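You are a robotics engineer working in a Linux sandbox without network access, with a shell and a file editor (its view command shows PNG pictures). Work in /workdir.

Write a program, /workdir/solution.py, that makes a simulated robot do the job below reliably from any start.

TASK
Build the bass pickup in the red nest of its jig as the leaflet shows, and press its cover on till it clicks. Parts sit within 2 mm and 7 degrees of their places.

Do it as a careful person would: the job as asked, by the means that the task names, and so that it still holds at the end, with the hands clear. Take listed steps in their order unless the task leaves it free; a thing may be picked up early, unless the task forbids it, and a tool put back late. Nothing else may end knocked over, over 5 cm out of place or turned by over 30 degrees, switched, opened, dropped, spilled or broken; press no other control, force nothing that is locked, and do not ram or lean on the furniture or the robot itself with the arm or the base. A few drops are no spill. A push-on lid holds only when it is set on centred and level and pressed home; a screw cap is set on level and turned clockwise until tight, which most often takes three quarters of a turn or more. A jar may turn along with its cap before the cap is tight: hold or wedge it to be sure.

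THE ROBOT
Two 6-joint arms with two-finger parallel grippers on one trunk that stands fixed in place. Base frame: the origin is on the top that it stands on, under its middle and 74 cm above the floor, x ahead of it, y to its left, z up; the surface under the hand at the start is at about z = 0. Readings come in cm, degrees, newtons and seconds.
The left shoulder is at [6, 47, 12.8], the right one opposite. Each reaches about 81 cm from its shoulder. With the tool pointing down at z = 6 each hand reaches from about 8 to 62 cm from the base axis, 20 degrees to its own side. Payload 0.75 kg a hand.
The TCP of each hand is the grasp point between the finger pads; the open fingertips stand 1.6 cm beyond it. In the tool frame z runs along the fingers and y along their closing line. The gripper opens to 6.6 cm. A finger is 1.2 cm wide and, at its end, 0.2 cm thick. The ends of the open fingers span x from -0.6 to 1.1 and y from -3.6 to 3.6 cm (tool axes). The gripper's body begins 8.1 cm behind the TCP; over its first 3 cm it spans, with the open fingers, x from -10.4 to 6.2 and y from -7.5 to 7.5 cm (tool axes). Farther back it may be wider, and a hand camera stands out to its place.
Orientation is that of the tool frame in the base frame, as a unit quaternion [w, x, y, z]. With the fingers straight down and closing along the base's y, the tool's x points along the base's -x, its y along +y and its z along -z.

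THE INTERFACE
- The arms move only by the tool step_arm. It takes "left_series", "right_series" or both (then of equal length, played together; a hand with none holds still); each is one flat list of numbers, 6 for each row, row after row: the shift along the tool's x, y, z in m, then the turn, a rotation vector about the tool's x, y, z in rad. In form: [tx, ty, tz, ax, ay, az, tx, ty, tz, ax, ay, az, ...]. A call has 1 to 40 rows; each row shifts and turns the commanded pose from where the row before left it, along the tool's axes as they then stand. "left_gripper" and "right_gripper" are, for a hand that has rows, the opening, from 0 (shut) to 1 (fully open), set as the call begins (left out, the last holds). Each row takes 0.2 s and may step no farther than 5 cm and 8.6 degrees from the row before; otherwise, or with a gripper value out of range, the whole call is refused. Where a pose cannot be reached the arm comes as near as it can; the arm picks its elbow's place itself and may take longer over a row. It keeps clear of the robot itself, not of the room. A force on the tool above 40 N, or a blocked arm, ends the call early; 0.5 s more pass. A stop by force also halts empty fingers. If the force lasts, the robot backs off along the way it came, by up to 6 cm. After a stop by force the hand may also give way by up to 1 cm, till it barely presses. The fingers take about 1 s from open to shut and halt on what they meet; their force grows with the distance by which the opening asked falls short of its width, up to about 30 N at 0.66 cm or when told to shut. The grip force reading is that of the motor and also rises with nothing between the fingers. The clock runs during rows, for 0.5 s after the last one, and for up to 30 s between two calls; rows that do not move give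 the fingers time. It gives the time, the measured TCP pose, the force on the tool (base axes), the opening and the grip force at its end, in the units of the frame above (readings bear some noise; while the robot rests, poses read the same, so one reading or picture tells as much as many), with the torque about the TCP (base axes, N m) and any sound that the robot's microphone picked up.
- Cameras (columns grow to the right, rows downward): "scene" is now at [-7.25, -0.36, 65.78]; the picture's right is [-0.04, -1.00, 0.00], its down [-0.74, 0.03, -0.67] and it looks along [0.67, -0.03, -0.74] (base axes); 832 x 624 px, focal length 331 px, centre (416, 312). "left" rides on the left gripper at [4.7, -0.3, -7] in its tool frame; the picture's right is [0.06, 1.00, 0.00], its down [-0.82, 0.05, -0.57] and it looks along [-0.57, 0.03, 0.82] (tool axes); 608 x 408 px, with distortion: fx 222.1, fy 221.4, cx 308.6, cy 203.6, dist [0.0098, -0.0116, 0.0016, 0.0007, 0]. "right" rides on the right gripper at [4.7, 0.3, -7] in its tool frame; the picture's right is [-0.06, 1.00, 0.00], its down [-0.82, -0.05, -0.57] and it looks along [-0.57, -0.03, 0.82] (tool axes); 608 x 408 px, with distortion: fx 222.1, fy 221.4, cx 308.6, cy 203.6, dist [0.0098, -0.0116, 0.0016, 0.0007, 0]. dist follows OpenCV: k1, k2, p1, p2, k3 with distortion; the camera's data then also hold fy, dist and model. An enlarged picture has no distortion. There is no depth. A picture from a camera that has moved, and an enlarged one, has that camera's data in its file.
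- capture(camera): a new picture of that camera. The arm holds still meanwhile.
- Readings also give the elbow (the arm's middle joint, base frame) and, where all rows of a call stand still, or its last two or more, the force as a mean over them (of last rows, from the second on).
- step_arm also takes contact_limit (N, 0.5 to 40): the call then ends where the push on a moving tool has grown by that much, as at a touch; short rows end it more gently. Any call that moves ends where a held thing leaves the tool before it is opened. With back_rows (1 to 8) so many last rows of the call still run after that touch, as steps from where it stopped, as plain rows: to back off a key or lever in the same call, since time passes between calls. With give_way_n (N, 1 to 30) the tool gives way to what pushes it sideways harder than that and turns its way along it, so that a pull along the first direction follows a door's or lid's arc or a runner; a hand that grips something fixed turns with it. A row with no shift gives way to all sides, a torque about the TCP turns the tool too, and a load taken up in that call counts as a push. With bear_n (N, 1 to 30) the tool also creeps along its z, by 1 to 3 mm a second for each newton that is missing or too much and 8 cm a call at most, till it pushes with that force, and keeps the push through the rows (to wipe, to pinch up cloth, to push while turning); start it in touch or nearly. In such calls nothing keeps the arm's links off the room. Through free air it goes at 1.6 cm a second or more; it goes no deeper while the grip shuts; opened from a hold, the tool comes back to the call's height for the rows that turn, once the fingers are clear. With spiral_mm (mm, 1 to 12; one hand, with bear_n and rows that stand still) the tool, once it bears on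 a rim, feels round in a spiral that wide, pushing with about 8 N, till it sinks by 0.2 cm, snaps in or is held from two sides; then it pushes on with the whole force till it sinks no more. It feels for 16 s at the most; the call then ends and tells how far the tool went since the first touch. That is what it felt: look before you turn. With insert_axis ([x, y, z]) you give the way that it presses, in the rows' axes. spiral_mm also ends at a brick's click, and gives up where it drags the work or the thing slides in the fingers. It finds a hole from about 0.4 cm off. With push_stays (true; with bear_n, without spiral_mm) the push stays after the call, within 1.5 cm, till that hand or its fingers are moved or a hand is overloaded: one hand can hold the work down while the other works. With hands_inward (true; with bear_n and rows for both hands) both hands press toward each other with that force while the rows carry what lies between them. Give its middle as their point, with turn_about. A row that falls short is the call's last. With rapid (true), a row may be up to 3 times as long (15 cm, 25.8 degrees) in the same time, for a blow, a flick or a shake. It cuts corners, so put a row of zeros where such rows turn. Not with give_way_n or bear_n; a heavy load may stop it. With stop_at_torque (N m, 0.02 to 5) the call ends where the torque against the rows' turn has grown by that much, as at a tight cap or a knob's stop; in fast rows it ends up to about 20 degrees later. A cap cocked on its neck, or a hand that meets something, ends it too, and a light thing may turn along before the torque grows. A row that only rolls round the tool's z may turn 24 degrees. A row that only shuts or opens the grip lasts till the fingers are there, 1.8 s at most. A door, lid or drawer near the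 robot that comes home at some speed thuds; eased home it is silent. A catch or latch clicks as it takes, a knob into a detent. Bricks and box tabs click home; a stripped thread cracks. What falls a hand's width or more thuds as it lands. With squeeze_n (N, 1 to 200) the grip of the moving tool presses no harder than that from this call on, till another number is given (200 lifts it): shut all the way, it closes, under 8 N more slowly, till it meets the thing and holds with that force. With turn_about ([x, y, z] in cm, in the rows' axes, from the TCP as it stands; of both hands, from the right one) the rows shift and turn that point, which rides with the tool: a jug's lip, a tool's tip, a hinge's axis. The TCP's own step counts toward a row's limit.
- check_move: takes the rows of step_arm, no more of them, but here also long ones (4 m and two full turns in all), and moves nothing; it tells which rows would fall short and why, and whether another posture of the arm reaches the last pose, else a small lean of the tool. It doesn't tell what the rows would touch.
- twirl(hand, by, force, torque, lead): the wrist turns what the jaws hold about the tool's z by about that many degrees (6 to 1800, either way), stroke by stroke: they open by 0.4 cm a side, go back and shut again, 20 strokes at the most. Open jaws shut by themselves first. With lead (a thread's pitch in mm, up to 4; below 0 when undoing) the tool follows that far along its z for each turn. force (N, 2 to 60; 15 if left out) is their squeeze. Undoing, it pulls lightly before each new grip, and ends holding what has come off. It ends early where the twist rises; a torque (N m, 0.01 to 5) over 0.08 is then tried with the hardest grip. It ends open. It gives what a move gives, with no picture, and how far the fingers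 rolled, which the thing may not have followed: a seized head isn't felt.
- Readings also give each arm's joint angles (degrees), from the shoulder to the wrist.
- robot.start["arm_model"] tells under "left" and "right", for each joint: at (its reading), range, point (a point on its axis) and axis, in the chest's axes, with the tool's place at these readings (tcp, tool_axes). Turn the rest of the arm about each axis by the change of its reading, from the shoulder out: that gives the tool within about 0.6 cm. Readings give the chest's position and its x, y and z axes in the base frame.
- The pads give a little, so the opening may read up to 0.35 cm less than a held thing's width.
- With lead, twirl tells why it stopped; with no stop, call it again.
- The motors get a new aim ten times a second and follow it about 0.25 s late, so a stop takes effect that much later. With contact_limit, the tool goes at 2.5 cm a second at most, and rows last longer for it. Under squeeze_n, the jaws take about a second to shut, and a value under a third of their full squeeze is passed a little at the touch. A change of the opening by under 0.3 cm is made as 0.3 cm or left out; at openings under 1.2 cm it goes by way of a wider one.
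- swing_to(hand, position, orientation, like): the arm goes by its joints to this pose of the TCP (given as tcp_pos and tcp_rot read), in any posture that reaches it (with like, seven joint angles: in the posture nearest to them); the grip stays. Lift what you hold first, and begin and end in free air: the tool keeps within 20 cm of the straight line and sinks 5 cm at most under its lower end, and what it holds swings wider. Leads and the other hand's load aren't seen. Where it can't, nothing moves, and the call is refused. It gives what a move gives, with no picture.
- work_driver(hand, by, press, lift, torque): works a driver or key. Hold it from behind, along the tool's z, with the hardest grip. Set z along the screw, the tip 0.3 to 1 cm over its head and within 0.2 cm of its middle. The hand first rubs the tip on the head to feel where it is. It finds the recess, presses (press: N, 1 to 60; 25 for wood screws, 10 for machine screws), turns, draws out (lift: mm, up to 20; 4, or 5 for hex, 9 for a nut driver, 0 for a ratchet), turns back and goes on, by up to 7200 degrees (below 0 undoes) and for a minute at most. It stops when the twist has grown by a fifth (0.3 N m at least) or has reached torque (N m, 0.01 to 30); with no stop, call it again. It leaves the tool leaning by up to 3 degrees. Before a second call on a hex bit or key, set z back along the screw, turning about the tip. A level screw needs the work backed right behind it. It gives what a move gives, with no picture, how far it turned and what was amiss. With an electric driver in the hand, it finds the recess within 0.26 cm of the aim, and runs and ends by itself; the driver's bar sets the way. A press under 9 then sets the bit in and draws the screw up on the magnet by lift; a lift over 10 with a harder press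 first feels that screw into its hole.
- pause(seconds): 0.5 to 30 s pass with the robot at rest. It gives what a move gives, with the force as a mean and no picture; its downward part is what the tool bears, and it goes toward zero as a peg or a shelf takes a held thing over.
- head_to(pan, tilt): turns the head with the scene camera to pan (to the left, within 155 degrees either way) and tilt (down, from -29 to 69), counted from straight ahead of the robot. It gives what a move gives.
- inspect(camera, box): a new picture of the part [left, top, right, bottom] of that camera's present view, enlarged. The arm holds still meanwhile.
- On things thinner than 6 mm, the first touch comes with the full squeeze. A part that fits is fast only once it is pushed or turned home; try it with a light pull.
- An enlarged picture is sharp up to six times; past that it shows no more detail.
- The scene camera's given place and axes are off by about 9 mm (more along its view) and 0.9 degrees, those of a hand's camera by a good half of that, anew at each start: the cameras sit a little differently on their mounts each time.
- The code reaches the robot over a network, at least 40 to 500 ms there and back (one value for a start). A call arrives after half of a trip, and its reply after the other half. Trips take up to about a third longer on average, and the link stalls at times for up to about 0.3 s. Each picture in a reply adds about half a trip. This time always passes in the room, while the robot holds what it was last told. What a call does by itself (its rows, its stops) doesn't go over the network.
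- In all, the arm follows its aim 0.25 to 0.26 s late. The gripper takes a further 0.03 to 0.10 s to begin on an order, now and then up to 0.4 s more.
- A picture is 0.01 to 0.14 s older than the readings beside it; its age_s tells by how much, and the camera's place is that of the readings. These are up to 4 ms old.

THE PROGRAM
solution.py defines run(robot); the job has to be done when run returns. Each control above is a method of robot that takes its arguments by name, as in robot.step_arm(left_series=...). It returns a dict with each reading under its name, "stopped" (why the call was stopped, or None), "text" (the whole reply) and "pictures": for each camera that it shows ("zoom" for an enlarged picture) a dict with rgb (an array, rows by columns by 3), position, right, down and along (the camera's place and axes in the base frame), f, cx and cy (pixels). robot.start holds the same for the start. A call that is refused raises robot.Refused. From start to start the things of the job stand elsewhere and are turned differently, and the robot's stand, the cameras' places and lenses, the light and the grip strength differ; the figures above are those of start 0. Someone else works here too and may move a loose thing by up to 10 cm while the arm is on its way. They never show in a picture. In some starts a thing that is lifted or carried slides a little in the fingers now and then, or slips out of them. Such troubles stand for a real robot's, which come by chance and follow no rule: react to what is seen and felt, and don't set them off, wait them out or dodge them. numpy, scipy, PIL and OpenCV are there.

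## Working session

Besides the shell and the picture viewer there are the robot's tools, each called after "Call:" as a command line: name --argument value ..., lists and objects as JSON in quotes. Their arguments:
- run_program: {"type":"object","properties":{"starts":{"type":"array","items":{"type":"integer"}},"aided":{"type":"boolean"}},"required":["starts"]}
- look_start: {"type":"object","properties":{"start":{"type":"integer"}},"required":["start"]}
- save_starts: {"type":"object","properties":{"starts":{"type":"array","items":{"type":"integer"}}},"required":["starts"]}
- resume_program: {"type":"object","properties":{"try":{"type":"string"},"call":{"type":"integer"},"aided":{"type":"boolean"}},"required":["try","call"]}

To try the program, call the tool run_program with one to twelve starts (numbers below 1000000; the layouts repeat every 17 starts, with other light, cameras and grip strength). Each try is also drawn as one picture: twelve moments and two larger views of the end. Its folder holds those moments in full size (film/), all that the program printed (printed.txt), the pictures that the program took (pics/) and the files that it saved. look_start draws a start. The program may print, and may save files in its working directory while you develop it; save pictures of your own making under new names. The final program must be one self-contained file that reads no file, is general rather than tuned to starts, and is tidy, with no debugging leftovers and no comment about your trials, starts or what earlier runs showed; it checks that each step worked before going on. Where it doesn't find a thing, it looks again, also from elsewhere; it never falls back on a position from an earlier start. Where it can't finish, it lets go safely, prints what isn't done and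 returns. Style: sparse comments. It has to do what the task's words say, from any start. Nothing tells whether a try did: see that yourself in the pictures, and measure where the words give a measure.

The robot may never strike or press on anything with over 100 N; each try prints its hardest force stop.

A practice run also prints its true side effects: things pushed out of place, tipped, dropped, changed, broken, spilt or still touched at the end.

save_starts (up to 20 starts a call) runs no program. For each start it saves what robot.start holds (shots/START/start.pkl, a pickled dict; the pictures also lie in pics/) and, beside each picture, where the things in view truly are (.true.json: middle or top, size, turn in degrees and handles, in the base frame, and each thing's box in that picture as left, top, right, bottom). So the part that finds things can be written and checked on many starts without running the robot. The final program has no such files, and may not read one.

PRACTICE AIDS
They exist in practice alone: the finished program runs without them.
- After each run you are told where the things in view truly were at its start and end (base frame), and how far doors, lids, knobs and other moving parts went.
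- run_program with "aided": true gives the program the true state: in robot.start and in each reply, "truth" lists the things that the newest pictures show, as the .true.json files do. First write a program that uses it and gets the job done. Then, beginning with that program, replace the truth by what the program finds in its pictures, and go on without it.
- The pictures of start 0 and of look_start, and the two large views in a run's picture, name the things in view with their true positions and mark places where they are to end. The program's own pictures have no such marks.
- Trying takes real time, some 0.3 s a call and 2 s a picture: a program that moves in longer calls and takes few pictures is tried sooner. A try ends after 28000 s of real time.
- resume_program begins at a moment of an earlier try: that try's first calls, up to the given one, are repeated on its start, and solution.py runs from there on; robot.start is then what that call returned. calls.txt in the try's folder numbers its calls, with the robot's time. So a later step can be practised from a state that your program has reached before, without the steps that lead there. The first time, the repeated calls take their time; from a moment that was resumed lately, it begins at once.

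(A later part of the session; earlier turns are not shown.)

```bash
cd /workdir && cat src/j_bench.py
```

```text
# ---------------------------------------------------------------- keeping track of the table

CARRY_HEIGHT = 6.3
LOOKOUTS = ((22, 14, 180), (22, -14, 180), (39, 22, 180), (39, -22, 180), (32, 4, 90), (32, -4, -90), (30, 28, 90), (30, -28, -90))
COIL_FLOOR = GROOVE_FLOOR + BAR_HEIGHT
SNUG = spread(0.045, 0.01, 0.1, 0.5)


class Seat:
    """Where a part belongs on its carrier, from how high above that the way is tight, and how far it may slide in
    by itself. Once the part is there, found is its pose on the jig."""

    def __init__(self, shape, carrier, U, entry, slide=0.0):
        self.shape, self.carrier, self.ideal, self.entry = shape, carrier, U, entry
        self.drops = np.arange(0, slide + 0.01, 0.05)
        self.found = None

    def place(self):
        return self.ideal if self.carrier is None else self.carrier.found @ self.ideal

    def rests_on(self, other):
        return self is other or self.carrier is not None and self.carrier.rests_on(other)


def leaflet():
    """The seats, step by step."""
    base = Seat(BASE, None, flat(0, 0, NEST_FLOOR), NEST_TOP - NEST_FLOOR)
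    bars = [Seat(shape, base, flat(0, y, GROOVE_FLOOR), BASE_TOP - GROOVE_FLOOR)
            for shape, y in ((MAGNET, 0), (SPACER, SIDE_GROOVE), (SPACER, -SIDE_GROOVE))]
    coils = [Seat(COIL, base, flat(0, ROW * y, COIL_FLOOR), PIN_TOP - COIL_FLOOR, 0.5) for y in SIDES]
    depth = COIL_FLOOR + COIL_HEIGHT - BASE_TOP
    poles = [Seat(POLE, coil, flat(x, 0, BASE_TOP - COIL_FLOOR), depth, 1.2) for coil in coils for x in HOLES]
    return [[base], bars[:1], bars[1:], coils, poles, [Seat(COVER, base, flat(0, 0, FLANGE), 2.25)]]


def corners(shape, T):
    return carry(T, shape.size * np.array(list(itertools.product((-0.5, 0.5), (-0.5, 0.5), (0, 1)))))


def at_height(H, z):
    return lifted(H, max(0, z - H[2, 3]))


def facing(arm, T):
    """The turn of a hand over T that leaves its wrist untwisted."""
    x, y, _ = arm.chain.shoulder - T[:3, 3]
    return np.arctan2(y, x)


def square_to(arm, T, turn):
    """An upright hand at T, turned by this or the opposite angle against it."""
    return flat(*T[:3, 3], facing(arm, T) + wrap(yaw_of(T) + turn - facing(arm, T), np.pi))


class Bench:
    """What the robot knows of the table, and its ways of looking at it."""

    def __init__(self, robot):
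        self.robot, self.head = robot, Head()
        self.arms = [Arm(robot, side) for side in ("left", "right")]
        self.steps = leaflet()
        self.jig = self.rig = self.survey = self.given = self.lost_at = None
        self.things, self.failures, self.phantoms, self.calibrated = [], [], [], []

    def seated(self):
        return [seat for step in self.steps for seat in step if seat.found is not None]

    def vacant(self):
        return [seat for step in self.steps for seat in step if seat.found is None]

    def next_seats(self):
        """The vacant seats of the step that is due."""
        return [seat for seat in self.vacant() if any(seat in step and self.vacant()[0] in step for step in self.steps)]

    def missing(self, shape):
        wanted = [RACK, REST] + [seat.shape for seat in self.vacant()]
        return wanted.count(shape) - sum(thing.shape is shape for thing in self.things)

    def lost(self):
        return [shape for shape in (BASE, MAGNET, SPACER, COIL, POLE, COVER) if self.missing(shape) > 0]

    def built(self, J, but=None):
        return [(JIG, J)] + [(seat.shape, J @ seat.found) for seat in self.seated() if seat is not but]

    def placed(self, but=None):
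        return self.built(self.jig.T) + [(thing.shape, thing.T) for thing in self.things if thing is not but]

    def room(self, but=None):
        return Room(self.placed(but), self.survey, self.arms, self.failures)

    def nearest_arm(self, T):
        return min(self.arms, key=lambda arm: norm(arm.chain.shoulder - T[:3, 3]))

    def park(self, arm):
        side = np.sign(arm.chain.shoulder[1])
        H = flat(28 if side > 0 else 22, 50 * side, 22, np.pi)
        if norm(arm.hand()[:3, 3] - H[:3, 3]) > 6:
            hub = flat(27, 30 * side, 20, np.pi)
            arm.go(at_height(arm.hand(), 12), *([hub] if side * arm.hand()[1, 3] < 25 else []), H, pace=4.5)

    def travel(self, arm, goal, load=NO_LOAD, opening=None):
        """Takes a hand over the things to a pose above them, as low as the way is clear."""
        for other in self.arms:
            if other is not arm:
                self.park(other)
        room, start, options = self.room(), arm.hand(), []
        for height, via_hub in itertools.product((CARRY_HEIGHT, 9.5, 13), (False, True)):
            goals = [at_height(start, height), at_height(goal, height), goal]
            if via_hub:
                goals[1:1] = [pose((27, 0.35 * arm.chain.shoulder[1], height), H[:3, :3]) for H in (start, goal)]
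            cost = 0.1 * height + 0.5 * via_hub
            if cost < min([c for c, _ in options], default=np.inf):
                path = arm.route(goals[:-1])[len(arm.route(goals[:1])) - 1:]
                options.append((cost + max(room.passage(arm.hand(q), arm.width, load) for q in path), goals))
        cost, goals = min(options, key=lambda option: option[0])
        if cost > 15:
            raise Trouble("there is no clear way for the hand")
        trace(" travel", cost, len(goals), goals[0][2, 3], level=2)  #DEV
        arm.go(*goals, pace=2.5 if len(load) else 4.0, opening=opening)

    def measure_fingers(self, arm):
        """Finds where the camera sits on the hand, from the fingers at two openings."""
        T, doubt = HERE, arm.doubt[6:12, 6:12]
        for opening in (WIDEST / 2, WIDEST):
            arm.grip(opening)
            picture = self.robot.inspect(camera=arm.side, box=[194, 130, 424, 284])["pictures"]["zoom"]
            fit = locate(View(picture, arm.mount), [(finger_shape(arm.width), HERE)], T, doubt, tries=6)
            trace("fingers", arm.side, fit.score, gap(fit.T, HERE) * [1, 1, 1, 57, 57, 57])  #DEV
            T, doubt = fit.T, np.linalg.inv(np.linalg.inv(doubt) + fit.info)
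        arm.mount, arm.doubt[6:12, 6:12] = inv(T) @ arm.mount, doubt + spread(0.02, 0.02, 0.1, 0.1)

    def calibrate(self, arm):
        """Looks at the jig from several postures, which tells the errors of the arm's readings."""
        out, seen = (self.jig.T[:3, 3] - arm.chain.shoulder)[:2], 0
        for turn, height, lean in ((0, 13, 0), (55, 10, 0), (0, 8, -20), (-55, 10, 0), (-20, 7, 12), (20, 7, 0)):
            H = flat(*self.jig.T[:2, 3], height, facing(arm, self.jig.T) + turn * DEG) @ pose(R=about_y(-lean * DEG))
            H[:2, 3] += H[:2, 0] * height * np.tan((14 - lean) * DEG) - unit(out) * max(0, norm(out) - 58)
            arm.go(at_height(arm.hand(), height), H, pace=4.5)
            seen += self.sight(arm, self.jig) is not None
        trace("errors", arm.side, arm.errors[:6] * 57)  #DEV
        self.park(arm)
        if seen < 3:
            raise Trouble(f"the {arm.side} hand's camera does not show the jig")
        self.calibrated.append(arm)

    def overview(self):
        """A sharp picture of the whole table."""
        self.robot.head_to(pan=0, tilt=61)
        lens, tiles = self.robot.start["pictures"]["scene"], []
        size = np.array(lens["rgb"].shape[1::-1])
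        for middle in itertools.product((-0.52, -0.05, 0.42), (-0.2, 0.2)):
            box = [np.clip(size / 2 + lens["f"] * (middle + side * np.array([0.297, 0.223])), 0, size) for side in SIDES]
            tiles.append(self.robot.inspect(camera="scene", box=np.ravel(box).astype(int).tolist())["pictures"]["zoom"])
        self.given = camera_pose(tiles[0])
        self.survey = Survey(mosaic(tiles), self.head.camera(self.given))

    def find_jig(self):
        fit = self.survey.jig()
        if fit is None or fit.score < 0.4:
            raise Trouble("the jig is not to be seen")
        self.jig = Thing(JIG, flat(*fit.T[:2, 3], 0, yaw_of(fit.T)), spread(5, 0.02, 0.05, 30))
        self.rig.add(self.head, self.given, self.survey, self.jig, fit)

    def misses(self, shape, T):
        """How often a close look has found no such thing there."""
        return sum(other is shape and norm(middle_of(shape, T) - middle) < 1.5 for other, middle in self.phantoms)

    def is_possible(self, shape, T):
        """Whether a thing can lie at T: before the leaflets, and not inside anything."""
        inside = sunk_in(shape, T, neighbours(self.placed(), T, 6)) > 0.45
        return not inside and not self.survey.in_leaflet(middle_of(shape, T))

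    def strike_known(self, survey):
        for shape, T in self.placed():
            survey.strike(shape, T)
        survey.strike_big(self.survey.in_leaflet)

    def find_parts(self):
        """Adds to the things those that are missing and that the survey shows clearly."""
        survey, sightings = self.survey, []
        survey.camera = self.head.camera(self.given)
        survey.find_leaflets()
        self.strike_known(survey)
        for shape in (RACK, BASE, COVER, COIL, REST, MAGNET, SPACER, POLE):
            if (count := self.missing(shape)) > 0:
                others = self.placed()
                fits = survey.matches(shape, count + sum(other is shape for other, _ in self.phantoms) // 2, others, 0.5)
                fits = [fit for fit in fits if self.misses(shape, fit.T) < 2 and not survey.in_leaflet(fit.T[:3, 3], 2)]
                for fit in fits[:count]:
                    self.things.append(resting(shape, fit.T, others, 0.35))
                    sightings.append((self.things[-1], fit))
                trace("found", shape.name, len(fits), "of", count, *[np.r_[fit.T[:3, 3], fit.score].round(1) for fit in fits])  #DEV
        for thing, fit in sightings:
            self.rig.add(self.head, self.given, survey, thing, fit)
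        survey.camera = self.head.camera(self.given)

    def confirm(self, shape, T):
        """Takes a close look at what may be a lost part, and adds it to the things if it is one."""
        arm, room, (x, y, z) = self.nearest_arm(T), self.room(), middle_of(shape, T)
        poses = [arm.within_reach(flat(x, y, z + height, facing(arm, T) + turn * DEG))
                 for height in (6, 9) for turn in (0, 45, -45, 90, -90)]
        costs = [room.passage(H, WIDEST) + min(arm.strain(H, 0), 3) + 0.1 * H[2, 3] for H in poses]
        trace("SUSPECT", shape.name, T[:3, 3], lean_of(T), min(costs), true_near(middle_of(shape, T)))  #DEV
        try:
            if min(costs) < 7:
                self.travel(arm, poses[np.argmin(costs)], opening=WIDEST)
                self.find(arm, resting(shape, T, self.placed(), 0.35, near=0.6), 0.53)
                return self.survey.strike(shape, self.things[-1].T)
        except Trouble:
            pass
        self.phantoms.append((shape, middle_of(shape, T)))

    def search(self, survey):
        """Follows up whatever in a wide view may be a lost part."""
        for shape in self.lost():
            for fit in survey.suspects(shape, self.placed(), lambda spot: not self.survey.in_leaflet(spot)):
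                if self.is_possible(shape, fit.T) and not self.misses(shape, fit.T):
                    self.confirm(shape, fit.T)
                if self.missing(shape) == 0:
                    break

    def look_round(self, x, y, height, yaw):
        """A wide view of a hand's camera, from high over a spot."""
        arm = self.nearest_arm(flat(x, y))
        self.travel(arm, flat(x, y, height, yaw), opening=WIDEST)
        size = np.array(arm.lens["rgb"].shape[1::-1])
        boxes = [np.r_[size * low, size * np.add(low, 0.42)] for low in itertools.product((0.1, 0.48), (0, 0.38))]
        tiles = [self.robot.inspect(camera=arm.side, box=box.astype(int).tolist())["pictures"]["zoom"] for box in boxes]
        note("tiles", side=arm.side, camera=arm.camera(arm.q), hulls=arm.finger_hulls(), placed=[(s.name, U) for s, U in self.placed()], lost=[s.name for s in self.lost()])  #DEV
        survey = Survey(mosaic(tiles), arm.camera(arm.q), arm.finger_hulls())
        self.strike_known(survey)
        return survey

    def lookouts(self):
        """Poses to search from: over where a part left the hand, over the jig, and all over the table."""
        spots = [T for T in (self.lost_at, self.jig.T) if T is not None]
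        near = [(*T[:2, 3], 14, facing(self.nearest_arm(T), T) + turn * DEG) for T in spots for turn in (45, -45)]
        far = [(x, y, 20, yaw * DEG) for x, y, yaw in LOOKOUTS]
        return near + far if self.seated() or self.lost_at is not None else far + near

    def take_stock(self, sure):
        """Takes the hands out of the way and finds anew all things but those that are sure."""
        for arm in self.arms:
            self.park(arm)
        if self.rig is None:
            for arm in self.arms:
                self.measure_fingers(arm)
            self.rig = Rig([self.head, *self.arms])
        self.overview()
        if self.jig is None:
            self.find_jig()
        for arm in self.arms:
            if arm not in self.calibrated:
                self.calibrate(arm)
        known, self.things = self.things, sure
        self.find_parts()
        for old in known:
            same = [new for new in self.things if new.shape is old.shape and norm(middle_of(old.shape, new.T) - middle_of(old.shape, old.T)) < 1]
            if same:
                same[0].relayed = old.relayed
            elif self.missing(old.shape) > 0:
                self.things.append(old)
        self.search(self.survey)
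        for lookout in self.lookouts():
            if self.lost():
                with contextlib.suppress(Trouble):
                    self.search(self.look_round(*lookout))
        self.phantoms, self.lost_at = [] if self.lost() else self.phantoms, None

    def fit(self, arm, thing, view, doubt, others=()):
        near = [(shape, U) for shape, U in neighbours(self.placed(thing), thing.T, thing.shape.size[0] / 2 + 2)
                if U is not thing.T]
        fit = locate(view, [(thing.shape, HERE)], thing.T, self.rig.doubt(arm, arm.q, thing) + doubt, [*near, *others])
        trace(" sight", thing.shape.name, fit.score, fit.count, fit.surprise, gap(fit.T, thing.T) * [10, 10, 10, 57, 57, 57])  #DEV
        note("fit", shape=thing.shape.name, T=fit.T, prior=thing.T, doubt=self.rig.doubt(arm, arm.q, thing) + doubt, camera=view.camera, others=[(s.name, U) for s, U in near + list(others)], score=fit.score)  #DEV
        return fit

    def accept(self, arm, thing, view, fit):
        T = self.rig.add(arm, arm.q, view, thing, fit)
        view.camera = arm.camera(arm.q)
        return T

    def sight(self, arm, thing, view=None, others=(), least=0.45):
        """Measures a thing with a hand's camera, and gives its pose as it is from the arm's present posture."""
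        if view is None:
            off = np.sqrt(np.linalg.eigvalsh(self.rig.doubt(arm, arm.q, thing)[:3, :3])[-1])
            away = norm(thing.T[:3, 3] - arm.camera(arm.q)[:3, 3])
            view = arm.look(corners(thing.shape, thing.T), 15 + 2.5 * off / away * arm.lens["f"])
        fit = self.fit(arm, thing, view, 0, others)
        return self.accept(arm, thing, view, fit) if fit.score > least else None

    def find(self, arm, part, least=0.47):
        """Measures a part from above. If it lies otherwise than was thought, notes it anew and gives no pose."""
        shape, view = part.shape, arm.look(corners(part.shape, part.T), 35)
        self.things = [thing for thing in self.things if thing is not part]
        fit = self.fit(arm, part, view, 0)
        rivals = [self.fit(arm, part, view, spread(0.5, 0.45, 4, 5))]
        if fit.score < 0.68:
            rivals += [self.fit(arm, Thing(shape, T, spread(0.5, 0.06, 1, 12)), view, 0)
                       for T in lies(shape, flat(*foot_of(shape, part.T), yaw_of(part.T)), view)]
        best = max([fit] + [rival for rival in rivals if rival.count > 50 and self.is_possible(shape, rival.T)],
                   key=lambda rival: rival.score)
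        if best.score < max(least, SURE_SPACER * (shape is SPACER)):
            self.phantoms.append((shape, middle_of(shape, part.T)))
            raise Trouble(f"the {shape.name} is not where it was")
        as_thought = fit.score > best.score - 0.1
        self.things.append(part if as_thought else resting(shape, best.T, self.placed(), 0.2))
        T = self.accept(arm, self.things[-1], view, fit if as_thought else best)
        return T if as_thought else None

    def side_view(self, arm, height=CARRY_HEIGHT):
        """A slanting picture of the work from its long side."""
        H = square_to(arm, self.jig.T, np.pi / 2) @ pose((6, 0, height))
        self.travel(arm, H, opening=WIDEST)
        return arm.look(corners(JIG, self.jig.T), 0)

    def measure(self, view, J, seat, doubt, others=()):
        """Fits a part that is in or near its seat, given the jig's pose."""
        prior = J @ (seat.place() if seat.found is None else seat.found)
        fit = locate(view, [(seat.shape, HERE)], prior, doubt, [*self.built(J, seat), *others])
        trace("  measure", seat.shape.name, fit.score, fit.count, fit.surprise, gap(inv(J) @ fit.T, seat.place()) * [10, 10, 10, 57, 57, 57])  #DEV
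        note("fit", shape=seat.shape.name, T=fit.T, prior=prior, doubt=doubt, camera=view.camera, others=[(s.name, U) for s, U in [*self.built(J, seat), *others]], score=fit.score)  #DEV
        return fit

    def check(self, view, J, seat):
        """Notes a seat as filled if its part shows in it, all the way down. Gives the best fit of the part there."""
        snug, free = (self.measure(view, J, seat, doubt) for doubt in (SNUG, spread(0.15, 0.15 + seat.entry / 3, 3, 2)))
        through = shine_through(view, seat.shape, snug.T, self.built(J))
        rise = (corners(seat.shape, inv(J) @ free.T) - corners(seat.shape, seat.place()))[:, 2].max()
        if snug.score > max(0.52, 0.42 + through / 2) and (rise < 0.15 or snug.score > free.score - 0.03):
            self.record(seat, inv(J) @ snug.T)
        trace("CHECK", seat.shape.name, seat.found is not None, snug.score, through, free.score, rise, true_near(middle_of(seat.shape, J @ seat.place())))  #DEV
        return free

    def review(self):
        """After a setback at the jig, sees which of the seats that are due are filled. Gives parts that lie astray there."""
        arm, astray = self.nearest_arm(self.jig.T), []
        self.park(arm)
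        view = self.side_view(arm, 9)
        J = self.follow(arm, view)
        for seat in self.next_seats():
            fit, built = self.check(view, J, seat), self.built(J)
            if seat.shape is COVER:
                seat.found = None
            shown = fit.score - shine_through(view, seat.shape, fit.T, built) / 2
            if seat.found is None and shown > 0.55 and sunk_in(seat.shape, fit.T, built) < 0.15 and not astray:
                astray.append(Thing(seat.shape, fit.T, spread(0.1, 0.15, 2, 2)))
        return astray

    def record(self, seat, U):
        """Notes a seated part's pose on the jig; what it carries shifts along with it."""
        U = flat(*U[:2, 3], seat.place()[2, 3], yaw_of(U))
        if seat.found is not None:
            change = U @ inv(seat.found)
            for other in self.seated():
                if other.rests_on(seat):
                    other.found = change @ other.found
        seat.found = U

    def follow(self, arm, view, seat=None, extra=()):
        """Measures the jig, and the parts that carry a seat, which have some play. Gives the jig's pose."""
        J = self.sight(arm, self.jig, view, extra, 0.4)
        J = self.jig.T if J is None else J
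        for other in self.seated():
            if seat is not None and seat.carrier is not None and seat.carrier.rests_on(other):
                fit = self.measure(view, J, other, SNUG, extra)
                if fit.score > 0.45 and fit.count > 40:
                    self.record(other, inv(J) @ fit.T)
        return J


def resting(shape, T, others, slack, near=5.0):
    """A thing seen near T, which most likely lies flat on the table or on a fixture."""
    k = np.abs(T[2, :3]).argmax()
    middle, foot = middle_of(shape, T), foot_of(shape, T)[2]
    floors = [0] + [other.solids[0][1] for other, U in neighbours(others, T, 0.3) if other in (JIG, RACK)]
    floor = min(floors, key=lambda z: abs(z - foot))
    if abs(T[2, k]) < np.cos(2.5 * DEG) or abs(floor - foot) > slack:
        return Thing(shape, T, spread(near, 0.3, 4, 10 * near))
    R = rot(np.cross(T[:3, k] * np.sign(T[2, k]), UP)) @ T[:3, :3]
    T = pose(np.r_[middle[:2], floor + shape.size[k] / 2] - R[:, 2] * shape.size[2] / 2, R)
    return Thing(shape, T, spread(near, 0.04, 0.7, 1 if shape is POLE and k == 2 else 10 * near))
```

```bash
cd /workdir && cat src/f_arm.py src/i_plan.py
```

```text
# The hand's frame has its origin between the fingertips, x toward the camera and z up the fingers.
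HAND = pose((0.35, 0, 1.6), np.diag([1.0, -1, -1]))
WIDEST = 6.6
JOINT_LOW, JOINT_HIGH = np.array([[-110, -60, 22, -100, 18, -166], [110, 77, 160, 100, 120, 166]]) * DEG
SLACK = np.array([0.14, 0.55, 0.36, 0.14, 0.22, 0.18]) * DEG
STIFFNESS = np.array([43, 265, 227, 10, 37, 10]) * 100.0
JOINT_SETS = np.array(list(itertools.product((False, True), repeat=6)))[1:]


class Trouble(Exception):
    """A step went wrong; the job can go on after a fresh look."""


def camera_pose(picture):
    U, _, V = np.linalg.svd(np.c_[picture["right"], picture["down"], picture["along"]])
    return pose(picture["position"], U @ V)


def limits(xy, z, tilt, yaw):
    return np.sqrt(np.diag(spread(xy, z, tilt, yaw)))


WANDER = limits(0.05, 0.05, 0.1, 0.1)


class Arm:
    """Moves a hand to true poses. Friction gives each joint a dead band, whose middle and width are tracked."""

    def __init__(self, robot, side):
        self.robot, self.side, self.heard_click = robot, side, False
        self.chain = Chain(robot.start, side)
        self.read(robot.start)
        self.command = self.chain.forward(self.q)
        self.lens = robot.start["pictures"][side]
        self.mount = inv(self.command @ HAND) @ camera_pose(self.lens)
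        # Errors of the readings: six of the joints, six of the camera on the hand, three of the shoulder's place.
        self.errors = np.zeros(15)
        self.doubt = np.diag(np.r_[np.array([1.5, 1.2, 1.2, 4, 2.5, 4]) * DEG, limits(0.6, 0.6, 0.6, 0.6), [0.1] * 3] ** 2)
        # Per joint: lasting and passing shift of the dead band's middle, and its half width.
        self.band = np.c_[np.zeros((6, 2)), SLACK]
        self.band_doubt = np.array([np.diag([0.3 * s, 0, 0.25 * s]) ** 2 for s in SLACK])
        self.adrift = True

    def read(self, reply):
        self.reply = reply
        self.q = self.chain.reading(reply)
        self.width = reply[self.side + "_width"]
        self.heard_click |= any(word in str(reply.get("heard")) for word in ("snap", "click"))

    def holds(self):
        return self.width > 0.2 and self.reply[self.side + "_grasp_force"] > 4

    def hand(self, q=None):
        T = self.chain.forward((self.q if q is None else q) + self.errors[:6]) @ HAND
        return pose(T[:3, 3] + self.errors[12:], T[:3, :3])

    def finger_hulls(self):
        return [carry(self.hand(), P) for P in finger_hulls(self.width)]

    def camera(self, q):
        return self.hand(q) @ nudge(HERE, self.errors[6:12]) @ self.mount

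    def jacobian(self, q, point):
        T, J = self.chain.forward(q + self.errors[:6], True)
        return lever(point - T[:3, 3]) @ J

    def sensitivity(self, q, point):
        """How a pose that the camera sees at this point changes with the errors."""
        H = self.hand(q)
        return np.c_[self.jacobian(q, point), lever(point - H[:3, 3]) @ both(H), np.eye(6, 3)]

    def joints_for(self, H):
        q = self.chain.inverse(pose(H[:3, 3] - self.errors[12:], H[:3, :3]) @ inv(HAND)) - self.errors[:6]
        q[5] = wrap(q[5])
        return q

    def strain(self, H, bend):
        """A cost for a posture near the joints' limits, or with the elbow too straight for fine work."""
        q = self.joints_for(H)
        spare = np.minimum(q - JOINT_LOW, JOINT_HIGH - q) - np.array([0, 1, 3, 5, 3, 5]) * DEG
        if spare.min() < 0:
            return np.inf
        return 0.3 * np.exp(-spare / (8 * DEG)).sum() + max(0, (bend - q[2]) / (8 * DEG)) ** 2

    def within_reach(self, H):
        """The pose, leant outward as far as is needed to reach it."""
        across = unit(np.cross(H[:3, 3] - self.chain.shoulder, UP))
        for _ in range(40):
            if self.joints_for(H)[2] > JOINT_LOW[2]:
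                break
            H = nudge(H, np.r_[0, 0, 0, across * DEG])
        return H

    def aim(self, q, way):
        """The joint commands that hold q, or with way = 1 or -1 put a joint on the brink of moving that way."""
        out = self.chain.upper * np.sin(q[1]), self.chain.fore * np.sin(q[1] + q[2])
        sag = np.array([0, 0.032 * out[0] + 0.024 * out[1], 0.007 * out[1], 0, 0, 0]) * DEG
        return q - sag + self.band[:, 0] + self.band[:, 1] + way * (self.band[:, 2] + sag * [0, 0.42, 0, 0, 0, 0])

    def jitter(self):
        """How far each joint ends from its aim, as a rule."""
        return np.linalg.norm(np.linalg.solve(self.chain.forward(self.q, True)[1], np.diag(WANDER)), axis=1)

    def send(self, rows, **options):
        self.read(self.robot.step_arm(**{self.side + "_series": np.ravel(rows).tolist()}, **options))
        if self.reply["stopped"]:
            self.adrift = True
            raise Trouble(self.reply["stopped"])

    def anchor(self):
        """Makes the robot's commanded pose the one that is kept here."""
        self.command, self.adrift = self.chain.forward(self.aim(self.q, 0)), False
        x, y, z, w = Rotation.from_matrix(self.command[:3, :3]).as_quat().tolist()
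        try:
            self.read(self.robot.swing_to(hand=self.side, position=self.command[:3, 3].tolist(), orientation=[w, x, y, z],
                                          like=self.reply[self.side + "_joint angles"]))
        except self.robot.Refused:
            trace("anchor refused")  #DEV
            self.adrift = True

    def play(self, aims, **options):
        if self.adrift:
            self.anchor()
        rows = []
        for q in aims:
            more, self.command = rows_between(self.command, self.chain.forward(q))
            rows += more
        for first in range(0, len(rows), 40):
            self.send(rows[first:first + 40], **options)

    def drive(self, path, free=True, **options):
        """Runs through joint readings. A move in free air also tells where the dead bands lie."""
        aims, way, start = [], np.zeros(6), self.q
        for before, q in zip([start, *path], path):
            turn = np.where(np.abs(q - before) > 0.01 * DEG, np.sign(q - before), way)
            if ((turn != way) & (np.abs(q - before) > 0.15 * DEG)).any():
                aims.append(self.aim(before, turn))
            aims.append(self.aim(q, way := turn))
        lead = aims[-1]
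        self.play(aims + [lead] * (2 + (len(path) > 1)) + [self.aim(path[-1], 0)], **options)
        note("drive", side=self.side, start=start, goal=path[-1], way=way, lead=lead, end=self.q, band=self.band.copy(), n=len(path), free=free)  #DEV
        if np.abs(self.q - path[-1]).max() > 3.5 * DEG and len(path) > 1:
            trace("short", np.degrees(self.q - path[-1]))  #DEV
            self.adrift = True
            raise Trouble("the arm fell short")
        if free:
            self.learn(start, path[-1], way, lead)

    def learn(self, start, goal, way, lead):
        travel, jitter = min(3 * np.abs(goal - start)[:3].max(), 1), self.jitter()
        fade = np.array([1, 0.7 - 0.5 * travel, 1])
        misses = lead - self.aim(self.q, way) + self.band[:, 1] * (1 - fade[1])
        self.band *= fade
        for j in range(6):
            P = self.band_doubt[j] * np.outer(fade, fade)
            P += np.diag([(0.03 + 0.1 * travel) * SLACK[j], np.sqrt(1 - fade[1] ** 2) * jitter[j], 0.01 * SLACK[j]]) ** 2
            if way[j]:
                h = np.array([1, 1, way[j]])
                stuck = (self.q[j] - start[j]) * way[j] < 0.2 * jitter[j]
                miss = misses[j] + way[j] * 0.6 * jitter[j] * stuck
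                gain = P @ h / (h @ P @ h + (0.8 * jitter[j]) ** 2)
                self.band[j] += gain * np.clip(miss, -3 * jitter[j], 3 * jitter[j])
                P -= np.outer(gain, h @ P)
            self.band_doubt[j] = P

    def line(self, a, b, pace=2.5):
        A, B = self.chain.forward(a), self.chain.forward(b)
        count = int(max(norm(B[:3, 3] - A[:3, 3]) / pace, np.abs(b - a).max() / (2.8 * pace * DEG))) + 1
        path = []
        for t in np.arange(1, count) / count:
            T = A + t * (B - A)
            T[:3, 2] = unit(T[:3, 2])
            path.append(np.r_[self.chain.inverse(T)[:5], a[5] + t * (b[5] - a[5])])
        return path + [b]

    def route(self, goals, pace=2.5):
        path = [self.q]
        for H in goals:
            path += self.line(path[-1], self.joints_for(self.within_reach(H)), pace)
        return path[1:]

    def fingers(self, opening):
        return {} if opening is None else {self.side + "_gripper": min(opening / WIDEST, 1.0)}

    def go(self, *goals, pace=2.5, opening=None):
        """Along straight lines through free air."""
        self.drive(self.route(goals, pace), **self.fingers(opening))

    def miss(self, T, U, tolerance):
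        """How far the point U of the hand is from T, in tolerances."""
        return gap(T, self.hand() @ U) / tolerance

    def correct(self, T, U, tolerance, free=True):
        """One small move of the point U toward T, with as few joints as will do, since each adds its jitter."""
        miss = self.miss(T, U, tolerance)
        J = self.jacobian(self.q, (self.hand() @ U)[:3, 3]) / tolerance[:, None]
        options, jitter = [], 0.7 * self.jitter()
        for used in JOINT_SETS:
            step = np.zeros(6)
            step[used] = np.linalg.solve(J[:, used].T @ J[:, used] + np.eye(used.sum()) * 300, J[:, used].T @ miss)
            options.append((norm(miss - J @ step) ** 2 + norm(J * jitter * used) ** 2, step))
        self.drive([self.q + min(options, key=lambda option: option[0])[1]], free)

    def trim(self, T, tolerance, U=HERE, tries=8):
        for k in range(tries):
            if norm(self.miss(T, U, tolerance)) < 1 + 0.08 * k:
                break
            self.correct(T, U, tolerance)
        trace("  trim", k, self.miss(T, U, tolerance) * tolerance * [10, 10, 10, 57, 57, 57], level=2)  #DEV

    def sink(self, T, U=HERE, stride=0.35, way=UP):
        """Lowers the point U to T in light steps, and tells how much height is left where it is held up."""
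        stalls = 0
        for _ in range(int(((self.hand() @ U)[2, 3] - T[2, 3]) / stride * 2) + 5):
            left = (self.hand() @ U)[2, 3] - T[2, 3]
            if left < 0.05 or stalls == 2:
                break
            step = min(left + 0.06 * stalls, stride)
            self.correct(lifted(T, left - step, way), U, limits(0.035, 0.05, 0.8, 0.4), free=False)
            gone = left + T[2, 3] - (self.hand() @ U)[2, 3]
            stalls = stalls + 1 if gone < 0.25 * step else 0
            trace("  sink", step, gone, gap(self.hand() @ U, T)[:2] * 10, level=2)  #DEV
        return (self.hand() @ U)[2, 3] - T[2, 3]

    def grip(self, opening, squeeze=15):
        self.send(np.zeros((7, 6)), squeeze_n=squeeze, **self.fingers(opening))

    def push(self, force):
        """Presses straight down with about this many newtons, or up to the robot's own limit, and lets up again."""
        torque = self.jacobian(self.q, self.hand()[:3, 3])[2] * -force
        start = self.aim(self.q, np.sign(torque) * [0, 1, 1, 0, 0, 0])
        with contextlib.suppress(Trouble):
            self.play([start + t * torque / STIFFNESS for t in (0, 0.2, 0.4, 0.6, 0.8, 1, 1, 1, 1)])
        trace(" pushed", force, self.hand()[:3, 3], np.array(self.reply[self.side + "_ft_force"]), self.heard_click, self.reply["stopped"])  #DEV
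        self.play([self.aim(self.q, 0)] * 2)

    def look(self, points, margin=25, least=170):
        """An enlarged picture of these points, with the fingers masked."""
        eye = carry(inv(self.camera(self.q)), points)
        uv = eye[:, :2] / np.maximum(eye[:, 2:], 1) * self.lens["f"] + [self.lens["cx"], self.lens["cy"]]
        size = np.array(self.lens["rgb"].shape[1::-1])
        low, high = np.clip(uv.min(0) - margin, 0, size), np.clip(uv.max(0) + margin, 0, size)
        span = size * np.clip(((high - low) / size).max(), least / size[0], 1)
        low = np.clip((low + high - span) / 2, 0, size - span)
        box = np.r_[low, low + span].astype(int).tolist()
        view = View(self.robot.inspect(camera=self.side, box=box)["pictures"]["zoom"], self.camera(self.q))
        view.free = ~view.blot(self.finger_hulls(), 4)
        note("look", side=self.side, q=self.q, camera=view.camera, hand=self.hand(), width=self.width)  #DEV
        return view


# ---------------------------------------------------------------- planning grasps and paths

def flank_of(shape):
    return pose((0, -shape.size[1] / 2, shape.size[2] / 2), ON_FLANK.T)


# Grips per shape: frame, width, heights of the fingertips with their cost and most lean, shifts with their cost.
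GRIPS = {
    BASE: [(HERE, 4.8, [(0.27, 0, 16)], {0: 0, 0.8: 0.3, 1.5: 0.6, 2.5: 1.5})],
    MAGNET: [(HERE, 1.19, [(0.42, 0, 35), (0.22, 0.8, 45)], {0: 0, 1: 0.4, 2: 1.2}),
             (flank_of(MAGNET), 0.9, [(0.62, 0, 25)], {0: 0, 1: 0.4, 2: 1.2})],
    SPACER: [(HERE, 0.495, [(0.42, 0, 35)], {0: 0, 1: 0.2, 2: 0.6, 2.6: 1.2}),
             (flat(0, 0, 0, 90 * DEG), 6.0, [(0.42, 1.5, 55), (0.2, 1.6, 55), (0, 1.7, 55)], {0: 0, 0.25: 0.3})],
    COIL: [(HERE, 2.3, [(0.5, 0, 45), (0.88, 0.6, 25)], {0: 0, 1: 0.4, 2: 1.0, 2.8: 1.8}),
           (flank_of(COIL), 1.2, [(0.9, 0, 25)], {0: 0, 1: 0.4, 2: 1.0})],
    POLE: [(HERE, 0.95, [(1.15, 0, 55), (1.45, 0.5, 55)], {0: 0, 0.2: 0.6}),
           (flank_of(POLE), POLE_HEIGHT, [(0.25, 0, 16)], {0: 0, 0.35: 0.4})],
    COVER: [(HERE, 5.3, [(1.0, 0, 45), (1.55, 0.5, 45)], {0: 0, 1: 0.3, 2: 0.9, 3: 1.8})]}
SQUEEZES = {BASE: 30, COIL: 24, MAGNET: 24}
LEANS = (0, 8, 16, 25, 35, 45, 55)
SPARES = ((1.0, 0), (0.6, 0.4), (0.35, 1.0))
NO_LOAD = np.zeros((0, 3))
TURN_OVER = rot([np.pi, 0, 0])
BODY = np.array([[x, y, z] for x in (-3.5, 0, 3.5) for y in np.linspace(-7.5, 7.5, 7) for z in (9.7, 13)]
                + [[x, y, z] for x, low in ((-10.4, 10.5), (-8, 9.7), (-5.5, 9.7), (6.2, 8.5)) for y in (-2.8, 0, 2.8)
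                   for z in (low, 13.5)]
                + [[x, y, z] for x in (-3, 3) for y in (-3, 3) for z in (17, 21)])


@functools.cache
def finger_points(opening):
    corners = np.vstack(finger_hulls(opening, (0, 0.3, 0.7, 1.2, 2, 3, 4.2, 5.5))).reshape(-1, 4, 3)
    return np.vstack([corners[:, a] + t * (corners[:, b] - corners[:, a])
                      for a, b in ((0, 3), (1, 2)) for t in (0, 0.25, 0.5, 0.75, 1)])


@functools.cache
def grasps(shape):
    """Cost, width and pose of the hand in the part's frame, the best first."""
    found = []
    for frame, width, tips, shifts in GRIPS[shape]:
        for (tip, a, most), (shift, b), lean in itertools.product(tips, shifts.items(), LEANS):
            for x, angle in itertools.product({shift, -shift}, {lean * DEG, -lean * DEG} if lean <= most else ()):
                G = pose((x - 0.15 * np.sin(angle), 0, tip + 0.5 * abs(np.sin(angle))), about_y(angle))
                cost = a + b + lean / (25 if shape is POLE else 12) * (1.3 if angle > 0 else 1)
                found.append((cost, width, frame @ G))
    return sorted(found, key=lambda grasp: grasp[0])


def likenesses(shape, T):
    """The poses that look the same as T."""
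    turns = [flat(0, 0, 0, a) for a in np.linspace(0, 2 * np.pi, 16 if shape is POLE else 2, endpoint=False)]
    if lean_of(T) > 1:
        turns += [U @ pose(UP * shape.size[2], TURN_OVER) for U in turns]
    return [T @ U for U in turns]


def swung(T, G):
    """The poses into which fingers that close askew at G turn a bar that lies at T."""
    pivot = pose(carry(T, G[:3, 3]))
    return [pivot @ flat(0, 0, 0, angle * DEG) @ inv(pivot) @ T for angle in (-45, -25, 25, 45)]


def on_edge(shape, T):
    """A pose at T from which a part falls flat when it is let go of."""
    return T @ pose((0, -shape.size[1] / 2, 0)) @ pose(R=rot([45 * DEG, 0, 0])) @ pose((0, shape.size[1] / 2, 0))


def way_out(H):
    """The steepest way that runs along the pads."""
    return UP - H[2, 1] * H[:3, 1]


def tightness(room):
    return np.inf if room < -0.04 else 3.0 * np.exp(-room / 0.13)


class Room:
    """What a hand has to keep clear of."""

    def __init__(self, placed, survey, arms, failures):
        self.placed, self.survey, self.failures = placed, survey, failures
        self.inverses = [inv(T) for _, T in placed]
        self.middles = np.array([T[:3, 3] for _, T in placed])
        self.radii = np.array([norm(shape.size) / 2 + 2.5 for shape, _ in placed])
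        self.columns = [((0, 0), 3.2, 99), ((0, 0), 5.5, 2)]
        for arm in arms:
            self.columns += [(arm.chain.shoulder[:2], radius, top) for radius, top in ((6.5, 16), (10.8, 13), (12, 8))]

    def gaps(self, P):
        """How far the points are beside and above each solid near them."""
        pairs = [(np.linalg.norm(P[:, :2] - middle, axis=1) - radius, P[:, 2] - top) for middle, radius, top in self.columns]
        off = np.linalg.norm(np.maximum(0, np.maximum(P.min(0) - self.middles, self.middles - P.max(0))), axis=1)
        for k in np.flatnonzero(off < self.radii):
            Q = carry(self.inverses[k], P)
            pairs += [(outline.distance(Q[:, :2]), np.abs(Q[:, 2] - top / 2) - top / 2)
                      for outline, top in self.placed[k][0].solids]
        return np.hstack(pairs)

    def distance(self, P):
        return self.gaps(P).max(0).min()

    def crowding(self, P):
        return np.inf if self.survey.in_leaflet(P, -0.2).any() else 20 * self.survey.crowded(P).mean() ** 0.5

    def cost(self, H, opening, drops=(0.0,)):
        """The cost of having the hand at H, or at the best of some heights above it, and that height."""
        fingers, body = carry(H, finger_points(opening)), carry(H, BODY)
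        if fingers[:, 2].min() < 0.03:
            return np.inf, 0.0
        beside, above = self.gaps(fingers)
        beside, above = beside[beside < 1], above[beside < 1]
        cost, drop = min((tightness(beside[above + drop < 0.05].min(initial=1)) + 2 * drop, drop) for drop in drops)
        if cost < np.inf:
            cost += tightness((min(self.distance(body), body[:, 2].min()) - 0.5) / 4)
            cost += self.crowding(np.vstack([fingers, body]))
            cost += sum(np.abs(H - F)[:3].max(0) @ [4, 4, 4, 1.5] < 1 for F in self.failures)
        return cost, drop

    def passage(self, H, opening, load=NO_LOAD):
        """The cost of passing through a pose at speed."""
        P = carry(H, np.vstack([*finger_hulls(opening), BODY, load]))
        return 3 * max(0, 1.2 - self.distance(P)) + self.crowding(P - 0.7 * UP)


class Move:
    """A part's way in one grasp G to an end pose, which is a seat or a spot on the table. taken is its pose in the
    hand as it was gripped, play how far it may be from that, and held where it was last seen in the hand."""

    def __init__(self, cost, arm, G, width, part, start, opening, end, seat):
        self.cost, self.arm, self.G, self.width, self.part = cost, arm, G, width, part
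        self.turn, self.opening, self.end, self.seat = inv(part.T) @ start, opening, end, seat
        self.shape, self.held = part.shape, inv(G)
        self.taken, self.play = self.held, np.array([0.06, 0.02, 0.04, 0.3 * DEG, 0.6 * DEG, 0.3 * DEG])


def loose_by(width):
    return min(max(width + 0.5, 1.25), WIDEST)


def cheapest(arm, poses, G, bend, rate, bound):
    """The pose, of some given as (cost, pose), that is best to hold in the grasp G: its cost, itself, and what else
    rate gives besides the cost of the hand's pose."""
    best = (np.inf, None, None)
    poses = [(cost, T, T @ G) for cost, T in poses if cost < bound]
    poses = [(cost + 3 * abs(H[2, 1]) + arm.strain(H, bend * DEG), T, H) for cost, T, H in poses if H[2, 2] > 0.5]
    for strain, T, H in sorted(poses, key=lambda item: item[0]):
        if strain > min(bound, best[0] - 0.05):
            break
        cost, detail = rate(H)
        if strain + cost < best[0]:
            best = (strain + cost, T, detail)
    return best


def best_move(arms, rooms, ends, seat=None, bound=30.0):
    """The cheapest way to bring one of some parts, each given with the room round it, to one of the ends."""
    best, drops, bend = None, seat.drops if seat else (0.0,), 52 if seat else 42
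    shape = next(iter(rooms)).shape
    for (grip, width, G), arm in itertools.product(grasps(shape), arms):
        if seat and lean_of(G) > 40 * DEG:
            continue
        swings = seat is None and shape in (MAGNET, SPACER) and G[1, 1] > 0.9
        put = None
        for part, room in rooms.items():
            def rate(H):
                across = width + swings * 3.1 * abs(H[:3, 1] @ part.T[:3, 0])
                openings = [(min(max(across + spare, 1.2 - extra / 4), WIDEST), extra) for spare, extra in SPARES]
                return min((room.cost(H, opening)[0] + extra, opening) for opening, extra in openings)

            starts = [(0, T) for T in likenesses(shape, part.T)]
            starts += [(4, U) for _, T in starts if swings for U in swung(T, G)]
            if all((T @ G)[2, 2] < 0.5 for _, T in starts):
                continue
            if put is None:
                put = cheapest(arm, ends, G, bend, lambda H: room.cost(H, loose_by(width), drops), bound - grip)
            take = cheapest(arm, starts, G, 38, rate, bound - grip - put[0])
            if grip + put[0] + take[0] < bound - 0.05:
                bound = grip + put[0] + take[0]
                best = Move(bound, arm, G, width, part, *take[1:], put[1], seat)
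    return best
```

```bash
cd /workdir && grep -n "sunk\|in hand\|MOVE\|TROUBLE\|RELAY" runs/026_start209/trace.txt | sed -n 1,60p | cut -c1-220
```

```text
27:  46 MOVE base plate left 0.11 [19.5 30.  -0. ] [34.4  3.2] G [0.  0.3 0.  0. ] 5.80
41:  65   in hand 0.86 457 [ 0.03 -0.11  0.02 -0.05 -0.02 -0.  ] | 0.86 457 [ 0.04  0.02 -0.14]  TRUE pickup base plate [-0.59, -0.18, -0.01] tilt 0
43:  67   in hand 0.86 457 [ 0.02 -0.09  0.01 -0.04 -0.01 -0.02] | 0.86 457 [ 0.02  0.01 -0.06]  TRUE pickup base plate [-0.51, -0.23, -0.04] tilt 0
52:  75  sunk base plate 0.06 0.00 [ 0.54 -1.05  0.59  0.48  0.36  0.09]
58:  79 MOVE magnet left 0.07 [19.9 13.8 -0. ] [34.4  3.1] G [0.  0.4 0.  0. ] 2.19
70:  92   in hand 0.78 107 [ 0.35  0.02 -0.07  0.03 -0.09 -0.01] | 0.89 110 [-1.05 -0.64 -2.18]  TRUE bar magnet [-0.52, -0.31, -0.15] tilt 1
73:  94   in hand 0.75 107 [ 0.42 -0.01 -0.08  0.   -0.13 -0.  ] | 0.83 119 [ 0.03  1.35 -4.4 ]  TRUE bar magnet [-0.59, -0.31, -0.19] tilt 1
79:  99  sunk magnet 0.31 0.00 [ 0.06  0.01  3.09 -0.13  0.03 -0.18]
80: 101   in hand 0.88 106 [-0.28 -0.04  0.12  0.05  0.98  0.  ] | 0.89 106 [-0.37 -0.05  2.57]  TRUE pickup base plate [-0.51, -0.2, -0.2] tilt 0
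87: 109  sunk magnet 0.31 0.00 [-0.49  1.02  3.06 -0.51  0.09 -0.02]
88: 111   in hand 0.90 109 [-1.02 -0.05  0.93  0.02  1.19  0.09] | 0.90 110 [-1.59 -0.1   1.74]  TRUE bar magnet [-0.52, -0.17, -0.27] tilt 2
95: 115  sunk magnet 0.35 0.00 [ 0.4  -0.01  3.48  0.53  0.21  0.1 ]
96: 117   in hand 0.89 109 [-0.83 -0.11  1.15  0.05  0.97 -0.02] | 0.89 109 [-1.21  0.46  1.16]  TRUE pickup base plate [-0.53, -0.1, -0.19] tilt 0
103: 125  sunk magnet 0.36 0.00 [ 0.25  0.17  3.63  0.19  0.07 -0.02]
104: 127   in hand 0.92 109 [-0.76 -0.11  1.14  0.04  0.91 -0.04] | 0.92 109 [-1.23  0.29  0.97]  TRUE pickup base plate [-0.45, -0.24, -0.08] tilt 0
111: 131  sunk magnet 0.41 0.00 [ 0.85 -1.3   4.12 -0.11 -0.02 -0.02]
112: 133   in hand 0.91 106 [-0.74 -0.12  1.27  0.05  0.91 -0.01] | 0.91 107 [-1.22  0.42  0.93]  TRUE pickup base plate [-0.5, -0.0, -0.19] tilt 0
119: 141  sunk magnet 0.43 0.00 [-0.07  0.32  4.27  0.59  0.02  0.08]
120: 143   in hand 0.90 109 [-0.89 -0.07  1.01  0.06  1.79  0.06] | 0.90 109 [-1.53 -0.15  2.07]  TRUE pickup base plate [-0.5, -0.14, -0.25] tilt 0
129: 153  sunk magnet 0.43 0.00 [ 0.34 -2.37  4.3  -1.01  0.22  0.07]
130: 155   in hand 0.90 108 [-0.84 -0.06  1.08  0.07  1.46  0.04] | 0.90 108 [-1.42  0.03  1.55]  TRUE pickup base plate [-0.52, -0.08, -0.16] tilt 0
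137: 163  sunk magnet 0.38 0.00 [ 0.34 -1.25  3.79  0.07  0.23  0.13]
138: 165   in hand 0.88 106 [-0.9  -0.    1.2   0.03  1.63  0.17] | 0.88 106 [-1.38  0.34  1.75]  TRUE bar magnet [-0.51, -0.22, -0.19] tilt 3
145: 171  sunk magnet 0.38 0.00 [ 0.08 -0.5   3.82 -0.76 -0.52  0.03]
146: 173   in hand 0.86 108 [-0.78 -0.01  1.24  0.03  1.08  0.17] | 0.82 108 [-0.47  1.25  0.9 ]  TRUE bar magnet [-0.5, -0.25, -0.2] tilt 2
153: 181  sunk magnet 0.26 0.00 [ 0.4   0.16  2.57  0.91  0.1  -0.01]
154: 181 TROUBLE the magnet does not go in
156: 184   in hand 0.94 113 [-0.62 -0.07  0.87  0.1   0.45  0.14] | 0.86 105 [-2.3  -4.03  7.83]  TRUE bar magnet [-0.33, -0.19, -0.31] tilt 0
174: 202 MOVE magnet left 0.11 [43.8 29.9 -0. ] [34.5  3.1] G [0.  0.4 0.  0. ] 2.19
186: 216   in hand 0.86 109 [ 0.2  -0.21  0.01  0.01 -0.15  0.15] | 0.91 109 [ 0.34  0.74 -2.2 ]  TRUE bar magnet [-0.54, -0.16, 0.03] tilt 1
189: 218   in hand 0.88 107 [ 0.26 -0.17 -0.02 -0.   -0.17  0.2 ] | 0.94 107 [ 0.44  0.8  -2.34]  TRUE bar magnet [-0.57, -0.18, -0.0] tilt 1
195: 225  sunk magnet -0.01 0.00 [ 0.31 -0.3  -0.11  0.22  1.27  0.06]
202: 229 MOVE spacer right 0.91 [ 28.7 -30.3   0. ] [32.5  3.1] G [ 0.   0.5 -8.   0. ] 1.50
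214: 241   in hand 0.65 43 [ 0.02  0.51 -2.83  0.62  2.78  0.31] | 0.94 45 [-1.95 -4.81  5.76] SLID TRUE maple spacer [-0.51, -0.28, 0.31] tilt 1
217: 243   in hand 0.93 45 [-0.16  0.   -0.45  0.05  0.66 -0.09] | 0.95 45 [-2.27 -2.67  4.78]  TRUE maple spacer [-0.48, -0.29, 0.37] tilt 3
223: 250  sunk spacer -0.06 0.00 [-0.09  0.22 -0.6  -0.79  0.01 -0.02]
230: 254 MOVE spacer right 1.49 [ 17.1 -13.6   0. ] [36.5  3.1] G [  0.    0.6 -15.9   0. ] 1.50
243: 267   in hand 0.78 45 [ 0.4  -0.01 -0.1   0.07  0.04 -0.12] | 0.80 46 [-0.69 -2.18  2.63]  TRUE maple spacer [-0.53, -0.21, 0.05] tilt 0
246: 269   in hand 0.73 45 [ 0.64  0.01 -0.16  0.14  0.05 -0.08] | 0.94 41 [ 0.98  6.2  -3.96]  TRUE maple spacer [-0.53, -0.26, 0.05] tilt 0
253: 277  sunk spacer 0.03 0.00 [-0.63  0.32  0.31  0.81 -0.21 -0.05]
260: 281 MOVE coil left 0.06 [32.6 27.9 -0. ] [35.7  3.1] G [0.  0.5 0.  0. ] 3.30
274: 296   in hand 0.80 223 [ 0.12 -0.08  0.01  0.03 -0.02  0.07] | 0.80 223 [ 0.16  0.09 -0.02]  TRUE wound coil [-0.52, -0.14, 0.0] tilt 0
277: 298   in hand 0.81 223 [ 0.1  -0.09  0.02  0.02 -0.02  0.02] | 0.81 223 [ 0.17  0.16 -0.08]  TRUE wound coil [-0.55, -0.17, 0.06] tilt 0
288: 309  sunk coil 0.06 0.00 [ 0.05 -0.35  0.64 -0.06  0.84  0.04]
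295: 313 MOVE coil left 1.45 [35.9 20.2 -0. ] [33.3  3.1] G [0.  0.9 0.  0. ] 3.30
307: 327   in hand 0.75 224 [-0.07 -0.1   0.02 -0.01  0.01 -0.05] | 0.76 225 [-0.53 -0.71  0.55]  TRUE wound coil [-0.54, -0.14, 0.02] tilt 1
310: 329   in hand 0.71 225 [-0.1  -0.08  0.01 -0.    0.03 -0.04] | 0.72 225 [-0.12 -0.04 -0.01]  TRUE wound coil [-0.56, -0.15, 0.04] tilt 1
317: 334  sunk coil 0.13 0.43 [-0.09  0.32  5.59  0.44  0.2  -0.  ]
318: 336   in hand 0.79 225 [-0.06 -0.13  0.04 -0.03  0.03 -0.07] | 0.79 225 [-0.13 -0.09  0.03]  TRUE wound coil [-0.55, -0.13, -0.01] tilt 0
324: 343  sunk coil 0.02 0.43 [-0.21  0.76  4.47  0.27  0.35 -0.  ]
331: 347 MOVE pole piece left 1.71 [43.5  8.4  0. ] [35.7  0.3] G [ 0.   1.2 -8.   0. ] 1.95
344: 360   in hand 0.88 75 [-0.69 -0.09  0.14  0.21  0.1  -0.03] | 0.88 77 [-0.58  0.37  0.1 ]  TRUE pole piece [-0.5, -0.1, -0.0] tilt 1
348: 362   in hand 0.88 75 [-0.7  -0.07  0.13  0.15  0.11 -0.02] | 0.88 74 [-0.54  0.45  0.21]  TRUE pole piece [-0.47, -0.07, 0.09] tilt 0
358: 372  sunk pole piece 0.03 0.73 [ 0.39 -0.83  7.62  0.23  0.6   0.17]
366: 377 MOVE pole piece left 1.32 [26.6  2.4  0. ] [35.7  2.3] G [0.  1.2 0.  0. ] 1.95
381: 392   in hand 0.89 73 [ 0.07 -0.05 -0.02 -0.11  0.    0.  ] | 0.89 73 [ 0.   -0.16  0.12]  TRUE pole piece [-0.52, -0.1, 0.03] tilt 0
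385: 394   in hand 0.86 73 [ 0.08 -0.06 -0.01 -0.07  0.01  0.  ] | 0.86 73 [0.09 0.02 0.2 ]  TRUE pole piece [-0.53, -0.16, 0.04] tilt 0
393: 398  sunk pole piece 0.05 0.73 [-0.4   0.56  7.78  0.69  0.32 -0.03]
401: 402 MOVE pole piece left 1.34 [42.3 14.4  0. ] [35.7  4.2] G [0.  1.2 0.  0. ] 1.95
413: 423 TROUBLE the fingers do not get down beside the pole piece
```

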